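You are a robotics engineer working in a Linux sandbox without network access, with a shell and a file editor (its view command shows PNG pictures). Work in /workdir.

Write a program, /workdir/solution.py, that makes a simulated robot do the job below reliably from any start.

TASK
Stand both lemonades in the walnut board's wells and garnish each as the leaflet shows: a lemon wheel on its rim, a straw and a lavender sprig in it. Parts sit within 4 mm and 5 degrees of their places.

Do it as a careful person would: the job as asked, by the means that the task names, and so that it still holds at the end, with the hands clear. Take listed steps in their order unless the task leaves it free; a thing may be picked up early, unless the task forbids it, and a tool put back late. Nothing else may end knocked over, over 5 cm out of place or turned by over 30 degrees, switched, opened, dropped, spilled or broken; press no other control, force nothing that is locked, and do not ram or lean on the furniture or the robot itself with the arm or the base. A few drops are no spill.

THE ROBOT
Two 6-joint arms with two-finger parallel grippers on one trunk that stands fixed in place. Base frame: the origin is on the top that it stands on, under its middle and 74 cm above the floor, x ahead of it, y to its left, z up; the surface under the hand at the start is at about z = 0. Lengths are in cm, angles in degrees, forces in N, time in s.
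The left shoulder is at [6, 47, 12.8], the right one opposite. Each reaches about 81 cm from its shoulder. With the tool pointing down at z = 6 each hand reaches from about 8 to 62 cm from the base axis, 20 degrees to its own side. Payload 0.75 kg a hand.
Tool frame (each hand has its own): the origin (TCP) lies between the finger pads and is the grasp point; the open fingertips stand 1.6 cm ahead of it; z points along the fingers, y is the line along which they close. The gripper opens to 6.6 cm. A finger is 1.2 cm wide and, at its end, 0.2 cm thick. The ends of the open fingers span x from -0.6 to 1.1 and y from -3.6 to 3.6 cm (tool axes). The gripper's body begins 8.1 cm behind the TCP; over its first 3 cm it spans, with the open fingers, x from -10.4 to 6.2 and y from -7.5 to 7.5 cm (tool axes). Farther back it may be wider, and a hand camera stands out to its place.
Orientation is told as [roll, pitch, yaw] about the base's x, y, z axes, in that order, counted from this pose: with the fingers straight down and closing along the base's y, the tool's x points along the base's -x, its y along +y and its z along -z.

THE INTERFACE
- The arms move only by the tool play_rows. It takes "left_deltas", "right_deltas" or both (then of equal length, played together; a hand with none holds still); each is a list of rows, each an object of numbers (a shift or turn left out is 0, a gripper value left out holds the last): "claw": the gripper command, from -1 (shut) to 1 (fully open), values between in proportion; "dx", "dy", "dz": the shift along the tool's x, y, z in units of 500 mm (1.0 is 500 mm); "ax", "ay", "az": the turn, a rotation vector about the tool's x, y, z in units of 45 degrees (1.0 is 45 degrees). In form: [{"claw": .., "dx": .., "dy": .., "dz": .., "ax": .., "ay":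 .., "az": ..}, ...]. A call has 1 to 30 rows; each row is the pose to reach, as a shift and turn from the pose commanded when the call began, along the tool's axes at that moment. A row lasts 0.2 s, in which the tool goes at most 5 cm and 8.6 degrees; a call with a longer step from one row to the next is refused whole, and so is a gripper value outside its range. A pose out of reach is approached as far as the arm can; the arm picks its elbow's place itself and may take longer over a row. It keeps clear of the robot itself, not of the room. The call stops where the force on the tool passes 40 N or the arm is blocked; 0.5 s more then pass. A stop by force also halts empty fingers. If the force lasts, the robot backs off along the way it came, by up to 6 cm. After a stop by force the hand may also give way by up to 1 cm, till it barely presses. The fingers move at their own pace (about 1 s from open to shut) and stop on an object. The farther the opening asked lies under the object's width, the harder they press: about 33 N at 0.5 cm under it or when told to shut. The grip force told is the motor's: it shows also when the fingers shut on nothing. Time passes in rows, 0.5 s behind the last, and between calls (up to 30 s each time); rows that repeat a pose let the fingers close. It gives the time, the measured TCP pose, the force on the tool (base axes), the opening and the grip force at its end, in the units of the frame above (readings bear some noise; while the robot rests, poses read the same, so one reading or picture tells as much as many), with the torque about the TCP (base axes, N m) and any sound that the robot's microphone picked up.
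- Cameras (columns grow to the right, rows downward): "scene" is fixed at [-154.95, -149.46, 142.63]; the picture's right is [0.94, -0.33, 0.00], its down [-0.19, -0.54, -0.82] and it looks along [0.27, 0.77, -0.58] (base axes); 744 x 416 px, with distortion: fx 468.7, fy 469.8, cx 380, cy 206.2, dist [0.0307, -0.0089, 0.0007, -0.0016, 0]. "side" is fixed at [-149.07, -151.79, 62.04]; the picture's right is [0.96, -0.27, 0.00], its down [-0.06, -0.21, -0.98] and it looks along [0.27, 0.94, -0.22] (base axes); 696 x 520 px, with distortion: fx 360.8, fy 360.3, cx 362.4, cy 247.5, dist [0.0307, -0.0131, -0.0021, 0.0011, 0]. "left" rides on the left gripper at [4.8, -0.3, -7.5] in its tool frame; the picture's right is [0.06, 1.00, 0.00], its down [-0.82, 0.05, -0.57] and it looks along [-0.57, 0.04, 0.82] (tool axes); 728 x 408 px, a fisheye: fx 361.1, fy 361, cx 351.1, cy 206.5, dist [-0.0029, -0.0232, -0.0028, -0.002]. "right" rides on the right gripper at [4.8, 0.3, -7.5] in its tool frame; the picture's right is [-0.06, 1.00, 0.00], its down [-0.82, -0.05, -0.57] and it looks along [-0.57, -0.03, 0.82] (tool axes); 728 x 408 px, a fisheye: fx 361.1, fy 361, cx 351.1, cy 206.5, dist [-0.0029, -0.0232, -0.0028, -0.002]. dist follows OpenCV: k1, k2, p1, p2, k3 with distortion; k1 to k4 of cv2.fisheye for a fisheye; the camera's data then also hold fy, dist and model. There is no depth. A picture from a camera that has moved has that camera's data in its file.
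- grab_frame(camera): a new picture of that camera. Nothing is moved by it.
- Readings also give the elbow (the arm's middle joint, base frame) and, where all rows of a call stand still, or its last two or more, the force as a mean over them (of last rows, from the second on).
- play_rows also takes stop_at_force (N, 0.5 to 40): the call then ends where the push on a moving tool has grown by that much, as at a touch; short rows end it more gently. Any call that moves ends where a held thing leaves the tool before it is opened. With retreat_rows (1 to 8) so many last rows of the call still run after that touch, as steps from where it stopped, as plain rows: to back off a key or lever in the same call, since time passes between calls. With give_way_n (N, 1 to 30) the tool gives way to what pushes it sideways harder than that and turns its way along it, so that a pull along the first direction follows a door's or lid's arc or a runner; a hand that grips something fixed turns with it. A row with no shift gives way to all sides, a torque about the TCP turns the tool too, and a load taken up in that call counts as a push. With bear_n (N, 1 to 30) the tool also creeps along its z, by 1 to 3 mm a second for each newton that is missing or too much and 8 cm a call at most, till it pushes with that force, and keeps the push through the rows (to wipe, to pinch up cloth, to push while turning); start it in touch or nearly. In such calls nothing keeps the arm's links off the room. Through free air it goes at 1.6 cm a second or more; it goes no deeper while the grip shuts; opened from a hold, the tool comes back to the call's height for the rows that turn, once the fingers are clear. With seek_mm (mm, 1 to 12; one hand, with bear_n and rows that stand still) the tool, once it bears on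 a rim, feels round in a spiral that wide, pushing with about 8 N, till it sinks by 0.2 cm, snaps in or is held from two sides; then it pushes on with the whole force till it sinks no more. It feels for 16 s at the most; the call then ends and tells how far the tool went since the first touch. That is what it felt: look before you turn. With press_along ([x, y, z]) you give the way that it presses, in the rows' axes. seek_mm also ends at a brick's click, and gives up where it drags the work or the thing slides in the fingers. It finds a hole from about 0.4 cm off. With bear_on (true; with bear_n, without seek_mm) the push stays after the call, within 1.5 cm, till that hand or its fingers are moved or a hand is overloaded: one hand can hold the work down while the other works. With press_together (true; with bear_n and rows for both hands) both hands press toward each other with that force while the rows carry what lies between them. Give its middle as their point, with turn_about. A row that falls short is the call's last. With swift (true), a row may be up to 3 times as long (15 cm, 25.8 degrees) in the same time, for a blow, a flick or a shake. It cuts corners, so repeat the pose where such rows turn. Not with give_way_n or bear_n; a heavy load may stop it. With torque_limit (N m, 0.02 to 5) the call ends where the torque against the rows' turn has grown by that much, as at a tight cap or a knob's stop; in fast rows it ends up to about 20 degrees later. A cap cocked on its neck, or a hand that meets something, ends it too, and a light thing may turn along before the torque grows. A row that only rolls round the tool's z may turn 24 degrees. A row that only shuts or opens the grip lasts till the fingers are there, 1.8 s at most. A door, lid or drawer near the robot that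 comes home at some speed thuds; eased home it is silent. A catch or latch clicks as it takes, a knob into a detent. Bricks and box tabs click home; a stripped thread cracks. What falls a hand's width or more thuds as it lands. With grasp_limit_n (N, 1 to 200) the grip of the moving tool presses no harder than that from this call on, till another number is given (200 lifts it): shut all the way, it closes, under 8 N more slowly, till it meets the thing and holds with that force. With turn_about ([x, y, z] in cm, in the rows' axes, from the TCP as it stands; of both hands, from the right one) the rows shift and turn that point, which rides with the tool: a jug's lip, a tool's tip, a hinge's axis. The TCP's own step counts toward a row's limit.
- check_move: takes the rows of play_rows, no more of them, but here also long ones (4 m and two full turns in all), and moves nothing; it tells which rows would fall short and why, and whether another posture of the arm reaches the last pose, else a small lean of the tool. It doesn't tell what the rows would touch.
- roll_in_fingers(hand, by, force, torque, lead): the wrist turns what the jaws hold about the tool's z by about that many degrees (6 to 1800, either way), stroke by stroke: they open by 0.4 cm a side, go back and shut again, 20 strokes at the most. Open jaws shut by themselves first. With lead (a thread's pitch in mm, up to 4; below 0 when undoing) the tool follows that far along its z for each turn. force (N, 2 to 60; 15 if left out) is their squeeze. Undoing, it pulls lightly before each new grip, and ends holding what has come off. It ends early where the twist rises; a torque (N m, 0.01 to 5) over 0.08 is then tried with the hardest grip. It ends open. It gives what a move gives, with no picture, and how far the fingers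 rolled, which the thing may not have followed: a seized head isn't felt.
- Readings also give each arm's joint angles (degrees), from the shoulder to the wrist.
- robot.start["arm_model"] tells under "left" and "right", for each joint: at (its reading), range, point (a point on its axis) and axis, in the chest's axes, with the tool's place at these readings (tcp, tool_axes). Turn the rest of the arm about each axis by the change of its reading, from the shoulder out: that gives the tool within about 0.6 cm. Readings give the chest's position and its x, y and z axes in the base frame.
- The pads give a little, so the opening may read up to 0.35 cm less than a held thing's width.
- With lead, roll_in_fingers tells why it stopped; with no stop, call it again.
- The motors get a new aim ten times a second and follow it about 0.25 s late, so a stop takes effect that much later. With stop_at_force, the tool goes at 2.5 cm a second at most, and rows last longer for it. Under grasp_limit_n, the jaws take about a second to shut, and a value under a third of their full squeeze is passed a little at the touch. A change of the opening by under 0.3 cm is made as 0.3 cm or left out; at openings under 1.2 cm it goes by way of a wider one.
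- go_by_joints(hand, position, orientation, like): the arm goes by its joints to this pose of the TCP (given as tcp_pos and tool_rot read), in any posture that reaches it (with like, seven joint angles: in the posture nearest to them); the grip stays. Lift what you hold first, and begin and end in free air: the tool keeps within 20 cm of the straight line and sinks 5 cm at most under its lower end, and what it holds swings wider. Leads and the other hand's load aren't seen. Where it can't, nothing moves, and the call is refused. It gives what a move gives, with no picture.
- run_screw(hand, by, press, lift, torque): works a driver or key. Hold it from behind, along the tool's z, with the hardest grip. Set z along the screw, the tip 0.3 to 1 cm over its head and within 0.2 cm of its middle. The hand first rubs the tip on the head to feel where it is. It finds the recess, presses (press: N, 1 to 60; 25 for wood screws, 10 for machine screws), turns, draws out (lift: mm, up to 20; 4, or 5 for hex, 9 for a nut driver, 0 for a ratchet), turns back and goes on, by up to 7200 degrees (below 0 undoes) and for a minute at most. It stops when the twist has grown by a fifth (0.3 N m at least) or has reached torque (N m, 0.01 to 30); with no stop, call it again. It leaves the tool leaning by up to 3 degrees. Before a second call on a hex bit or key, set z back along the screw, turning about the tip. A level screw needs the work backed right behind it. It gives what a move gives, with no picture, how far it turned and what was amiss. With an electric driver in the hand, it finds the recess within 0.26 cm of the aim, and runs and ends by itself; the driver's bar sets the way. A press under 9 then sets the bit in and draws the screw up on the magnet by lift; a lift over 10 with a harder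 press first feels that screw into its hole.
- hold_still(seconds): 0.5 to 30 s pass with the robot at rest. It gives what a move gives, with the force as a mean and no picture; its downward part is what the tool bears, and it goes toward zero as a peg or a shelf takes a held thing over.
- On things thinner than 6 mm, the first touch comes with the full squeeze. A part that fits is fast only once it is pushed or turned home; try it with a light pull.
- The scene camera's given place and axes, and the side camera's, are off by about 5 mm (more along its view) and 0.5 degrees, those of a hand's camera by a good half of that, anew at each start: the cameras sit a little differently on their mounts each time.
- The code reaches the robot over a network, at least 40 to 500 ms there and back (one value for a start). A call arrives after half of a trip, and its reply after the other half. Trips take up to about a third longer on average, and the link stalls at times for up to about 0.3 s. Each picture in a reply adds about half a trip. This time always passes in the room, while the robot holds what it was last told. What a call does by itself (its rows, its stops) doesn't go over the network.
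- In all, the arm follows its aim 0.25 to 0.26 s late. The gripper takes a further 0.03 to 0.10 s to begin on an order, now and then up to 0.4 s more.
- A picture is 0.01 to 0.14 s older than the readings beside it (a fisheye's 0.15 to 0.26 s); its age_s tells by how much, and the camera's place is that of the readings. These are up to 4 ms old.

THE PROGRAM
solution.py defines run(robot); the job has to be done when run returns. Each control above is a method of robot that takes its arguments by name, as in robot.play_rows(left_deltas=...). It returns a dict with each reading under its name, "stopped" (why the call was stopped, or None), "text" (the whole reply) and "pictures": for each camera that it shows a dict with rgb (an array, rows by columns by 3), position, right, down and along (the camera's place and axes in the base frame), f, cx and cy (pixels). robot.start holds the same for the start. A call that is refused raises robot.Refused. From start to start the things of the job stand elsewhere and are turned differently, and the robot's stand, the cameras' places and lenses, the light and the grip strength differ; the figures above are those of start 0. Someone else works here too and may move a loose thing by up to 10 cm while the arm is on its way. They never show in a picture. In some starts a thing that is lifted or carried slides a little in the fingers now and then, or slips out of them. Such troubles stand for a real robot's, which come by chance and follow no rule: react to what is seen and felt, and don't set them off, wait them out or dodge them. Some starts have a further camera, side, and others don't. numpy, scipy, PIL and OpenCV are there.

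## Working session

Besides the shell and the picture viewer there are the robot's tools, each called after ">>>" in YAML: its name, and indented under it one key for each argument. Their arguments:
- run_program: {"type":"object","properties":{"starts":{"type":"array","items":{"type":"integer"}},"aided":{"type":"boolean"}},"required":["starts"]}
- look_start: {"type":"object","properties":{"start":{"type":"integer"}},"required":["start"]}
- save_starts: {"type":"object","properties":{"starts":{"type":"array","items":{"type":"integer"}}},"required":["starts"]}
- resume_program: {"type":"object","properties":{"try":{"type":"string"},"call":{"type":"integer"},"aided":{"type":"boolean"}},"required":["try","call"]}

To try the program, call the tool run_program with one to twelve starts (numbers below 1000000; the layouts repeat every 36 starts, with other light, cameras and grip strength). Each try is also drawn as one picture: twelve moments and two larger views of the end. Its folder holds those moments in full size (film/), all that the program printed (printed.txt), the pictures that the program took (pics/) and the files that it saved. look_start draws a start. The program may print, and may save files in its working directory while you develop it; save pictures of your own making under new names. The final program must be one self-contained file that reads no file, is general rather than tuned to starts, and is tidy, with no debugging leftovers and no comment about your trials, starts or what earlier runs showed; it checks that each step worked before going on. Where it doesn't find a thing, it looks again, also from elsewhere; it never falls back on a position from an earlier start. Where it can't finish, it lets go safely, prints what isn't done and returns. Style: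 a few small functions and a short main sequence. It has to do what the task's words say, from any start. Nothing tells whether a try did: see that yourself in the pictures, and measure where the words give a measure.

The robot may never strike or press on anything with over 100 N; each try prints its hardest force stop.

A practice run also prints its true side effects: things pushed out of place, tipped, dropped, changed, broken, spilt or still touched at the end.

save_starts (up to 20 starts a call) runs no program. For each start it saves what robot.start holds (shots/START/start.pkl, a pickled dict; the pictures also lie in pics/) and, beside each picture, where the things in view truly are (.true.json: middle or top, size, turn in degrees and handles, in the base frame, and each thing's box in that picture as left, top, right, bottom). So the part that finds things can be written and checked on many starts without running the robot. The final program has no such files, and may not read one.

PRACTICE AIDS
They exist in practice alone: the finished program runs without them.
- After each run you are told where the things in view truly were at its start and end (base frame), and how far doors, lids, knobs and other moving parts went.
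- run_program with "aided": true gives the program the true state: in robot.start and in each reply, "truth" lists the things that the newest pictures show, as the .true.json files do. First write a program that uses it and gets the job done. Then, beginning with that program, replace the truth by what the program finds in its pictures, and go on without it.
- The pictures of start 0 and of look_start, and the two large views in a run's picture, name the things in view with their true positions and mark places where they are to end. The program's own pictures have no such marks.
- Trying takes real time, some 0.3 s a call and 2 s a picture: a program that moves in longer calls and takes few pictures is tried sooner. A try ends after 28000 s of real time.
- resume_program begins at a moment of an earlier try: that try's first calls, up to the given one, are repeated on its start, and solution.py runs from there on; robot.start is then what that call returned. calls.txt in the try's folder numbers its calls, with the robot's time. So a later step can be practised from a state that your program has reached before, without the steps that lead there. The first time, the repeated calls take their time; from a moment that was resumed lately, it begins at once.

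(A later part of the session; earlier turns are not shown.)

```bash
cd /workdir && ls -la dev src && ls runs | tail -30 && ls runs | sed 's/.*_//' | sort -u | tr '\n' ' '
```

```text
dev:
total 404
drwxr-xr-x  2 agent agent  4096 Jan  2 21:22 .
drwxr-xr-x 10 agent agent  4096 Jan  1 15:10 ..
-rwxr-xr-x  1 agent agent   112 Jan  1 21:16 b5.sh
-rw-r--r--  1 agent agent  2109 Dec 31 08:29 ba_fit.py
-rw-r--r--  1 agent agent  2092 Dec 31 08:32 ba_lens.py
-rw-r--r--  1 agent agent  1817 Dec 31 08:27 ba_match.py
-rw-r--r--  1 agent agent   852 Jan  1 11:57 bench.py
-rw-r--r--  1 agent agent  1149 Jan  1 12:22 bench2.py
-rw-r--r--  1 agent agent   716 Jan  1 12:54 bench3.py
-rw-r--r--  1 agent agent   779 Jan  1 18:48 bench4.py
-rw-r--r--  1 agent agent   961 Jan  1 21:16 bench5.py
-rwxr-xr-x  1 agent agent   236 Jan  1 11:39 bn.sh
-rw-r--r--  1 agent agent   503 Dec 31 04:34 cache.py
-rw-r--r--  1 agent agent  1651 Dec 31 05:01 data.py
-rw-r--r--  1 agent agent 12023 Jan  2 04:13 devkit.py
-rw-r--r--  1 agent agent   361 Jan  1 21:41 events.py
-rw-r--r--  1 agent agent  1832 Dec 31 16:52 ex_body.py
-rw-r--r--  1 agent agent  1256 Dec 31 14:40 ex_fric.py
-rw-r--r--  1 agent agent   655 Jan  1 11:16 grips.py
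-rw-r--r--  1 agent agent  1165 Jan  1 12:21 heads.py
-rw-r--r--  1 agent agent   143 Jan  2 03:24 j.sh
-rw-r--r--  1 agent agent   577 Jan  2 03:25 jolt.py
-rw-r--r--  1 agent agent  1233 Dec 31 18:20 judge.py
-rw-r--r--  1 agent agent  2896 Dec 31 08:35 lab1.py
-rw-r--r--  1 agent agent  1803 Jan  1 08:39 lab10.py
-rw-r--r--  1 agent agent  1382 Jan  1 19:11 lab11.py
-rw-r--r--  1 agent agent   534 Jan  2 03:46 lab12.py
-rw-r--r--  1 agent agent  1475 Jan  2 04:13 lab13.py
-rw-r--r--  1 agent agent   246 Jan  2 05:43 lab14.py
-rw-r--r--  1 agent agent  2727 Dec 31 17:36 lab2.py
-rw-r--r--  1 agent agent  2964 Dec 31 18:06 lab3.py
-rw-r--r--  1 agent agent  1192 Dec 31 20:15 lab4.py
-rw-r--r--  1 agent agent  2310 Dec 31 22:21 lab5.py
-rw-r--r--  1 agent agent  2226 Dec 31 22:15 lab6.py
-rw-r--r--  1 agent agent   944 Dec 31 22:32 lab7.py
-rw-r--r--  1 agent agent   540 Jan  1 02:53 lab8.py
-rw-r--r--  1 agent agent  2661 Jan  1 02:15 lab9.py
-rw-r--r--  1 agent agent   391 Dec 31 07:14 lib.py
-rwxr-xr-x  1 agent agent   373 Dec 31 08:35 mk.sh
-rw-r--r--  1 agent agent   483 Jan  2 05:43 mk80.py
-rw-r--r--  1 agent agent   485 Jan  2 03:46 mk88.py
-rw-r--r--  1 agent agent   874 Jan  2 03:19 mkjolt.py
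-rw-r--r--  1 agent agent   923 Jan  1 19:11 mklab.py
-rw-r--r--  1 agent agent  1010 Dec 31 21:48 mkrel.py
-rw-r--r--  1 agent agent  1628 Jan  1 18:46 offline.py
-rw-r--r--  1 agent agent  1734 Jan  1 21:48 pairs.py
-rw-r--r--  1 agent agent   595 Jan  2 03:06 peek.py
-rw-r--r--  1 agent agent   565 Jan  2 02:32 pick.py
-rw-r--r--  1 agent agent   733 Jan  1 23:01 r102.txt
-rw-r--r--  1 agent agent  1469 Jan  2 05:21 r131.txt
-rw-r--r--  1 agent agent  1367 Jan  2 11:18 r136.txt
-rw-r--r--  1 agent agent  1479 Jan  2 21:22 r151.txt
-rw-r--r--  1 agent agent  1480 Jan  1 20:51 r93.txt
-rw-r--r--  1 agent agent  3156 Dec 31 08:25 rec.py
-rw-r--r--  1 agent agent   616 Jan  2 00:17 rel.py
-rw-r--r--  1 agent agent   688 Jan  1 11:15 sheet.py
-rw-r--r--  1 agent agent   752 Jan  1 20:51 signed.py
-rw-r--r--  1 agent agent  4567 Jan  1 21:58 smoke.py
-rw-r--r--  1 agent agent  1058 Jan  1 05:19 story.py
-rw-r--r--  1 agent agent   493 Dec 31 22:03 strip.py
-rw-r--r--  1 agent agent   165 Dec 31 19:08 sub.py
-rw-r--r--  1 agent agent  2943 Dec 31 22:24 t_alpha.py
-rw-r--r--  1 agent agent   904 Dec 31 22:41 t_alpha2.py
-rw-r--r--  1 agent agent   816 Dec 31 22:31 t_alpha3.py
-rw-r--r--  1 agent agent  1047 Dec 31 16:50 t_body.py
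-rw-r--r--  1 agent agent  1057 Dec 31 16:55 t_body2.py
-rw-r--r--  1 agent agent  1293 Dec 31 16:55 t_body3.py
-rw-r--r--  1 agent agent  1283 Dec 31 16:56 t_body4.py
-rw-r--r--  1 agent agent  1834 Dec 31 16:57 t_body5.py
-rw-r--r--  1 agent agent  1467 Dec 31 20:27 t_cmp.py
-rw-r--r--  1 agent agent   540 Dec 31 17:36 t_dirs.py
-rw-r--r--  1 agent agent  1463 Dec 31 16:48 t_falls.py
-rw-r--r--  1 agent agent   899 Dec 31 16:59 t_grasp.py
-rw-r--r--  1 agent agent  1385 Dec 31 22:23 t_head.py
-rw-r--r--  1 agent agent   819 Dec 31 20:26 t_insp.py
-rw-r--r--  1 agent agent  1337 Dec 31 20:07 t_lean.py
-rw-r--r--  1 agent agent  1557 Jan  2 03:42 t_mend.py
-rw-r--r--  1 agent agent  1099 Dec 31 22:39 t_play.py
-rw-r--r--  1 agent agent  2377 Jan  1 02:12 t_rel.py
-rw-r--r--  1 agent agent  1611 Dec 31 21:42 t_rel2.py
-rw-r--r--  1 agent agent  1816 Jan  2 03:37 t_repick.py
-rw-r--r--  1 agent agent  1476 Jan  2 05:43 t_rewheel.py
-rw-r--r--  1 agent agent  1577 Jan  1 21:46 t_sep.py
-rw-r--r--  1 agent agent  1639 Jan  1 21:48 t_sep2.py
-rw-r--r--  1 agent agent  1178 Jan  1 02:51 t_side.py
-rw-r--r--  1 agent agent  1106 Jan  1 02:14 t_side2.py
-rw-r--r--  1 agent agent  1267 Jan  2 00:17 t_spin.py
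-rw-r--r--  1 agent agent  1530 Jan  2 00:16 t_spin2.py
-rw-r--r--  1 agent agent  1106 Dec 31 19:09 t_station.py
-rw-r--r--  1 agent agent  1121 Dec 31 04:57 t_survey.py
-rw-r--r--  1 agent agent  4919 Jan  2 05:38 t_twist.py
-rw-r--r--  1 agent agent  2639 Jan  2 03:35 t_when.py
-rw-r--r--  1 agent agent   945 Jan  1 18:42 tol.py
-rw-r--r--  1 agent agent  1554 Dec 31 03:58 tools_layout.py
-rw-r--r--  1 agent agent  1184 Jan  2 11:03 wl.py
-rw-r--r--  1 agent agent   250 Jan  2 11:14 wl2.sh
-rw-r--r--  1 agent agent  1387 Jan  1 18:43 zoomw.py

src:
total 104
drwxr-xr-x  2 agent agent  4096 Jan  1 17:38 .
drwxr-xr-x 10 agent agent  4096 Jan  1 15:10 ..
-rw-r--r--  1 agent agent  5960 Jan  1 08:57 a_geom.py
-rw-r--r--  1 agent agent  9607 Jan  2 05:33 b_view.py
-rw-r--r--  1 agent agent 16090 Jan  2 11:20 c_things.py
-rw-r--r--  1 agent agent 10598 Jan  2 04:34 d_arm.py
-rw-r--r--  1 agent agent  7497 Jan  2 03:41 e_plan.py
-rw-r--r--  1 agent agent 10832 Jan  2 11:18 f_cell.py
-rw-r--r--  1 agent agent 21420 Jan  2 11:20 g_steps.py
-rw-r--r--  1 agent agent  3434 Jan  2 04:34 z_main.py
136_start108
136_start109
136_start110
136_start99
137_start102
138_start102
139_start102
140_start102
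141_start102
142_start102
143_start102
144_start102
145_start102
146_start102
147_start102
148_start102
149_start102
150_start102
151_start111
151_start112
151_start113
151_start114
151_start115
151_start116
151_start117
151_start118
151_start119
151_start138
151_start139
151_start143
start0 start1 start10 start100 start101 start102 start103 start104 start105 start106 start107 start108 start109 start11 start110 start111 start112 start113 start114 start115 start116 start117 start118 start119 start12 start124 start125 start129 start13 start138 start139 start14 start143 start15 start16 start17 start18 start19 start2 start20 start21 start22 start23 start24 start25 start26 start27 start28 start29 start3 start30 start31 start32 start33 start34 start35 start36 start37 start38 start39 start4 start40 start41 start42 start43 start44 start45 start46 start47 start48 start49 start5 start50 start51 start52 start53 start54 start55 start56 start57 start58 start59 start6 start60 start61 start62 start63 start64 start65 start66 start67 start68 start69 start7 start70 start71 start72 start73 start74 start75 start76 start77 start78 start79 start8 start80 start81 start82 start83 start84 start85 start86 start87 start88 start89 start9 start90 start91 start92 start93 start94 start95 start96 start97 start98 start99 
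```

```bash
cd /workdir && cat dev/judge.py && cat dev/r151.txt && python3 dev/judge.py < dev/r151.txt; for d in runs/151_*; do echo "== $d"; cat $d/printed.txt; done
```

```text
exec(open('/workdir/dev/rec.py').read())
def last_truth(R):
    """newest sighting of each thing on the board"""
    b=[t for p in R.pics for t in p['truth'] or [] if 'board' in t['name']][-1];B=about(Z,wrap(b['yaw'],90,180));out={}
    for p in R.pics:
        seen={}
        for t in p['truth'] or []:
            k=KEY.get(t['name'].split()[0]);v=(np.array(t['centre'])-np.r_[b['centre'][:2],0])@B
            if k in('Glass','Wheel','Straw','Sprig') and abs(v[0])<12 and abs(v[1])<5 and v[2]<dict(Glass=9.5,Wheel=16.5,Straw=12.5,Sprig=14)[k]:
                s=np.sign(v[0]);out[k,int(s<0)]=(np.array([v[0]*s-6,-v[1],v[2]]),t['tilt'],wrap(t['yaw']-b['yaw'],0,180))
    return out
GOAL=dict(Glass=(0,0,8.3),Wheel=(2.8,0,15.4),Straw=(-.6,.7,12),Sprig=(-.6,-.7,13.5))
if __name__=='__main__':
  for name in sys.argv[1:]:
    for d in sorted(glob.glob(f'/workdir/runs/{name}')):
        if not os.path.exists(d+'/rec.pkl'): continue
        R=Run(d.split('/')[-1]);T=last_truth(R);print(d.split('/')[-1])
        for k in GOAL:
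            print('  ',k,*['%s d %.2f t%d%s |'%(np.round(T[k,w][0]-GOAL[k],1),np.linalg.norm(T[k,w][0]-GOAL[k]),T[k,w][1],' y%d'%T[k,w][2] if k=='Wheel' else '') if (k,w) in T else '- |' for w in (0,1)])
111: 18.0 4.5 -93 | 17.6 -1.7, 17.6 -4.4 87, 18.4 -1.2, 17.1 -0.9 13.5 | 18.4 10.4, 18.4 13.2 87, 19.0 9.6, 17.7 9.8 13.5
112: 16.5 2.7 -104 | 15.1 -3.3, 14.6 -5.9 76, 15.9 -2.6, 14.6 -2.2 13.5 | 18.1 8.4, 18.7 11.0 75, 18.5 7.7, 17.3 8.3 13.5
113: 19.0 -1.5 -74 | 20.6 -7.3, 21.3 -9.9 -74, 21.1 -6.3, 19.9 -6.8 13.5 | 17.3 4.2, 16.5 6.8 106, 18.1 3.7, 16.8 3.4 13.5
114: 16.3 2.5 -90 | 16.3 -3.6, 16.3 -6.3 -91, 17.0 -3.0, 15.7 -2.8 13.5 | 16.4 8.4, 16.4 11.1 90, 16.9 7.9, 15.7 7.6 13.5
115: 16.0 1.9 -77 | 17.5 -4.0, 18.1 -6.6 103, 17.9 -3.2, 16.7 -3.5 13.5 | 14.7 7.6, 14.0 10.3 104, 15.3 7.4, 14.0 6.9 13.5
116: 23.8 0.3 -67 | 26.0 -5.1, 27.2 -7.6 -67, 26.5 -4.3, 25.2 -4.9 13.5 | 21.7 5.8, 20.6 8.3 114, 22.5 5.4, 21.2 5.1 13.5
117: 17.1 -1.3 -102 | 15.7 -7.1, 15.1 -9.7 -102, 16.5 -6.6, 15.2 -6.2 13.5 | 18.4 4.5, 19.0 7.1 78, 18.9 3.9, 17.6 4.4 13.5
118: 16.5 0.6 -114 | 14.0 -4.8, 13.0 -7.4 66, 14.8 -4.4, 13.6 -4.1 13.5 | 19.0 6.1, 20.1 8.6 67, 19.3 5.4, 18.1 5.9 13.5
119: 19.7 0.0 -94 | 19.4 -6.0, 19.1 -8.7 86, 20.1 -5.3, 18.7 -5.3 13.5 | 20.1 6.0, 20.2 8.6 86, 20.8 5.4, 19.4 5.5 13.5
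138: 21.5 -1.9 -77 | 22.8 -7.9, 23.4 -10.6 -77, 23.3 -6.9, 22.0 -7.4 13.5 | 20.1 4.0, 19.5 6.7 -79, 20.9 3.6, 19.6 3.2 13.5
139: 21.2 -9.4 -101 | 19.9 -15.4, 19.5 -18.0 -101, 21.1 -14.9, 19.7 -14.6 13.5 | 22.3 -3.7, 22.8 -1.0 -100, 22.6 -4.3, 21.4 -3.9 13.5
143: 15.5 0.1 -87 | 15.8 -6.0, 16.0 -8.7 -86, 16.5 -5.5, 15.4 -5.5 13.5 | 15.3 6.2, 15.1 8.9 -87, 15.8 5.7, 14.6 5.4 13.5
== runs/151_start111
the left straw is not in its place
== runs/151_start112
== runs/151_start113
the left straw is not in its place
the left straw is not in its place
the left straw is not in its place
the left lemon wheel is not in its place
the left lavender sprig is not in its place
== runs/151_start114
== runs/151_start115
the left lavender sprig is not in its place
the right lavender sprig is not in its place
== runs/151_start116
== runs/151_start117
== runs/151_start118
== runs/151_start119
the right lavender sprig is not in its place
== runs/151_start138
the glass has slipped out of the fingers
== runs/151_start139
== runs/151_start143
the lemon wheel has slipped out of the fingers
the right straw is not in its place
the right lavender sprig is not in its place
the right straw is not in its place
the right straw is not in its place
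the right lavender sprig is not in its place
the right lavender sprig is not in its placeTraceback (most recent call last):
  File "/workdir/dev/judge.py", line 1, in <module>
    exec(open('/workdir/dev/rec.py').read())
    ~~~~^^^^^^^^^^^^^^^^^^^^^^^^^^^^^^^^^^^^
  File "<string>", line 2, in <module>
  File "<string>", line 2, in <module>
IndexError: list index out of range
```

```bash
cd /workdir && cat dev/tol.py; echo ----; python3 dev/tol.py dev/r151.txt < dev/r151.txt; cmp solution.py old/final_H.py && python3 -m py_compile solution.py && echo "solution unchanged, compiles"
```

```text
"""usage: tol.py < lines 'start: bx by byaw | glass x y, wheel x y yaw, straw x y, sprig x y z | (same for other well)'"""
import sys, numpy as np
for line in sys.stdin:
    if not line.strip(): continue
    name, rest = line.split(':'); b, *wells = [np.array(p.replace(',', ' ').split(), float) for p in rest.split('|')]
    a = np.radians(b[2]); ax = np.array([np.cos(a), np.sin(a)]); out = []
    for w in wells:
        g = w[:2]; o = ax * np.sign((g - b[:2]) @ ax); back = np.array([-ax[1], ax[0]]); back *= np.sign(back[0]); c = b[:2] + 6 * o
        d = lambda p, u, v, base: np.linalg.norm(p - base - u * o - v * back)
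        out.append('gl %.2f wh %.2f/%.2f %+d st %.2f/%.2f sp %.2f/%.2f z%.1f' % (d(g, 0, 0, c), d(w[2:4], 2.8, 0, g), d(w[2:4], 2.8, 0, c), (w[4] - b[2] + 90) % 180 - 90,
            d(w[5:7], -.6, .7, g), d(w[5:7], -.6, .7, c), d(w[7:9], -.6, -.7, g), d(w[7:9], -.6, -.7, c), w[9]))
    print(name, ' || '.join(out))
----
111 gl 0.23 wh 0.18/0.13 +0 st 0.09/0.27 sp 0.23/0.09 z13.5 || gl 0.13 wh 0.15/0.11 +0 st 0.18/0.26 sp 0.05/0.17 z13.5
112 gl 0.19 wh 0.21/0.24 +0 st 0.29/0.11 sp 0.35/0.19 z13.5 || gl 0.19 wh 0.14/0.25 -1 st 0.14/0.07 sp 0.31/0.26 z13.5
113 gl 0.06 wh 0.12/0.14 +0 st 0.23/0.21 sp 0.18/0.12 z13.5 || gl 0.08 wh 0.10/0.18 +0 st 0.12/0.20 sp 0.03/0.11 z13.5
114 gl 0.10 wh 0.10/0.00 -1 st 0.00/0.10 sp 0.22/0.14 z13.5 || gl 0.14 wh 0.10/0.22 +0 st 0.22/0.10 sp 0.20/0.32 z13.5
115 gl 0.16 wh 0.13/0.14 +0 st 0.16/0.01 sp 0.07/0.17 z13.5 || gl 0.15 wh 0.08/0.18 +1 st 0.31/0.19 sp 0.16/0.15 z13.5
116 gl 0.19 wh 0.13/0.20 +0 st 0.09/0.11 sp 0.11/0.08 z13.5 || gl 0.25 wh 0.08/0.26 +1 st 0.14/0.22 sp 0.15/0.19 z13.5
117 gl 0.17 wh 0.14/0.27 +0 st 0.06/0.21 sp 0.18/0.25 z13.5 || gl 0.09 wh 0.14/0.22 +0 st 0.15/0.06 sp 0.34/0.28 z13.5
118 gl 0.10 wh 0.15/0.09 +0 st 0.16/0.26 sp 0.13/0.08 z13.5 || gl 0.06 wh 0.07/0.04 +1 st 0.16/0.16 sp 0.07/0.09 z13.5
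119 gl 0.12 wh 0.14/0.08 +0 st 0.16/0.16 sp 0.07/0.08 z13.5 || gl 0.02 wh 0.22/0.21 +0 st 0.06/0.07 sp 0.06/0.07 z13.5
138 gl 0.16 wh 0.04/0.15 +0 st 0.26/0.14 sp 0.07/0.09 z13.5 || gl 0.07 wh 0.04/0.03 -2 st 0.03/0.11 sp 0.07/0.01 z13.5
139 gl 0.19 wh 0.20/0.04 +0 st 0.40/0.25 sp 0.38/0.22 z13.5 || gl 0.19 wh 0.06/0.25 +1 st 0.30/0.32 sp 0.27/0.16 z13.5
143 gl 0.11 wh 0.11/0.04 +1 st 0.14/0.24 sp 0.34/0.36 z13.5 || gl 0.16 wh 0.11/0.06 +0 st 0.24/0.21 sp 0.17/0.10 z13.5
solution unchanged, compiles
```

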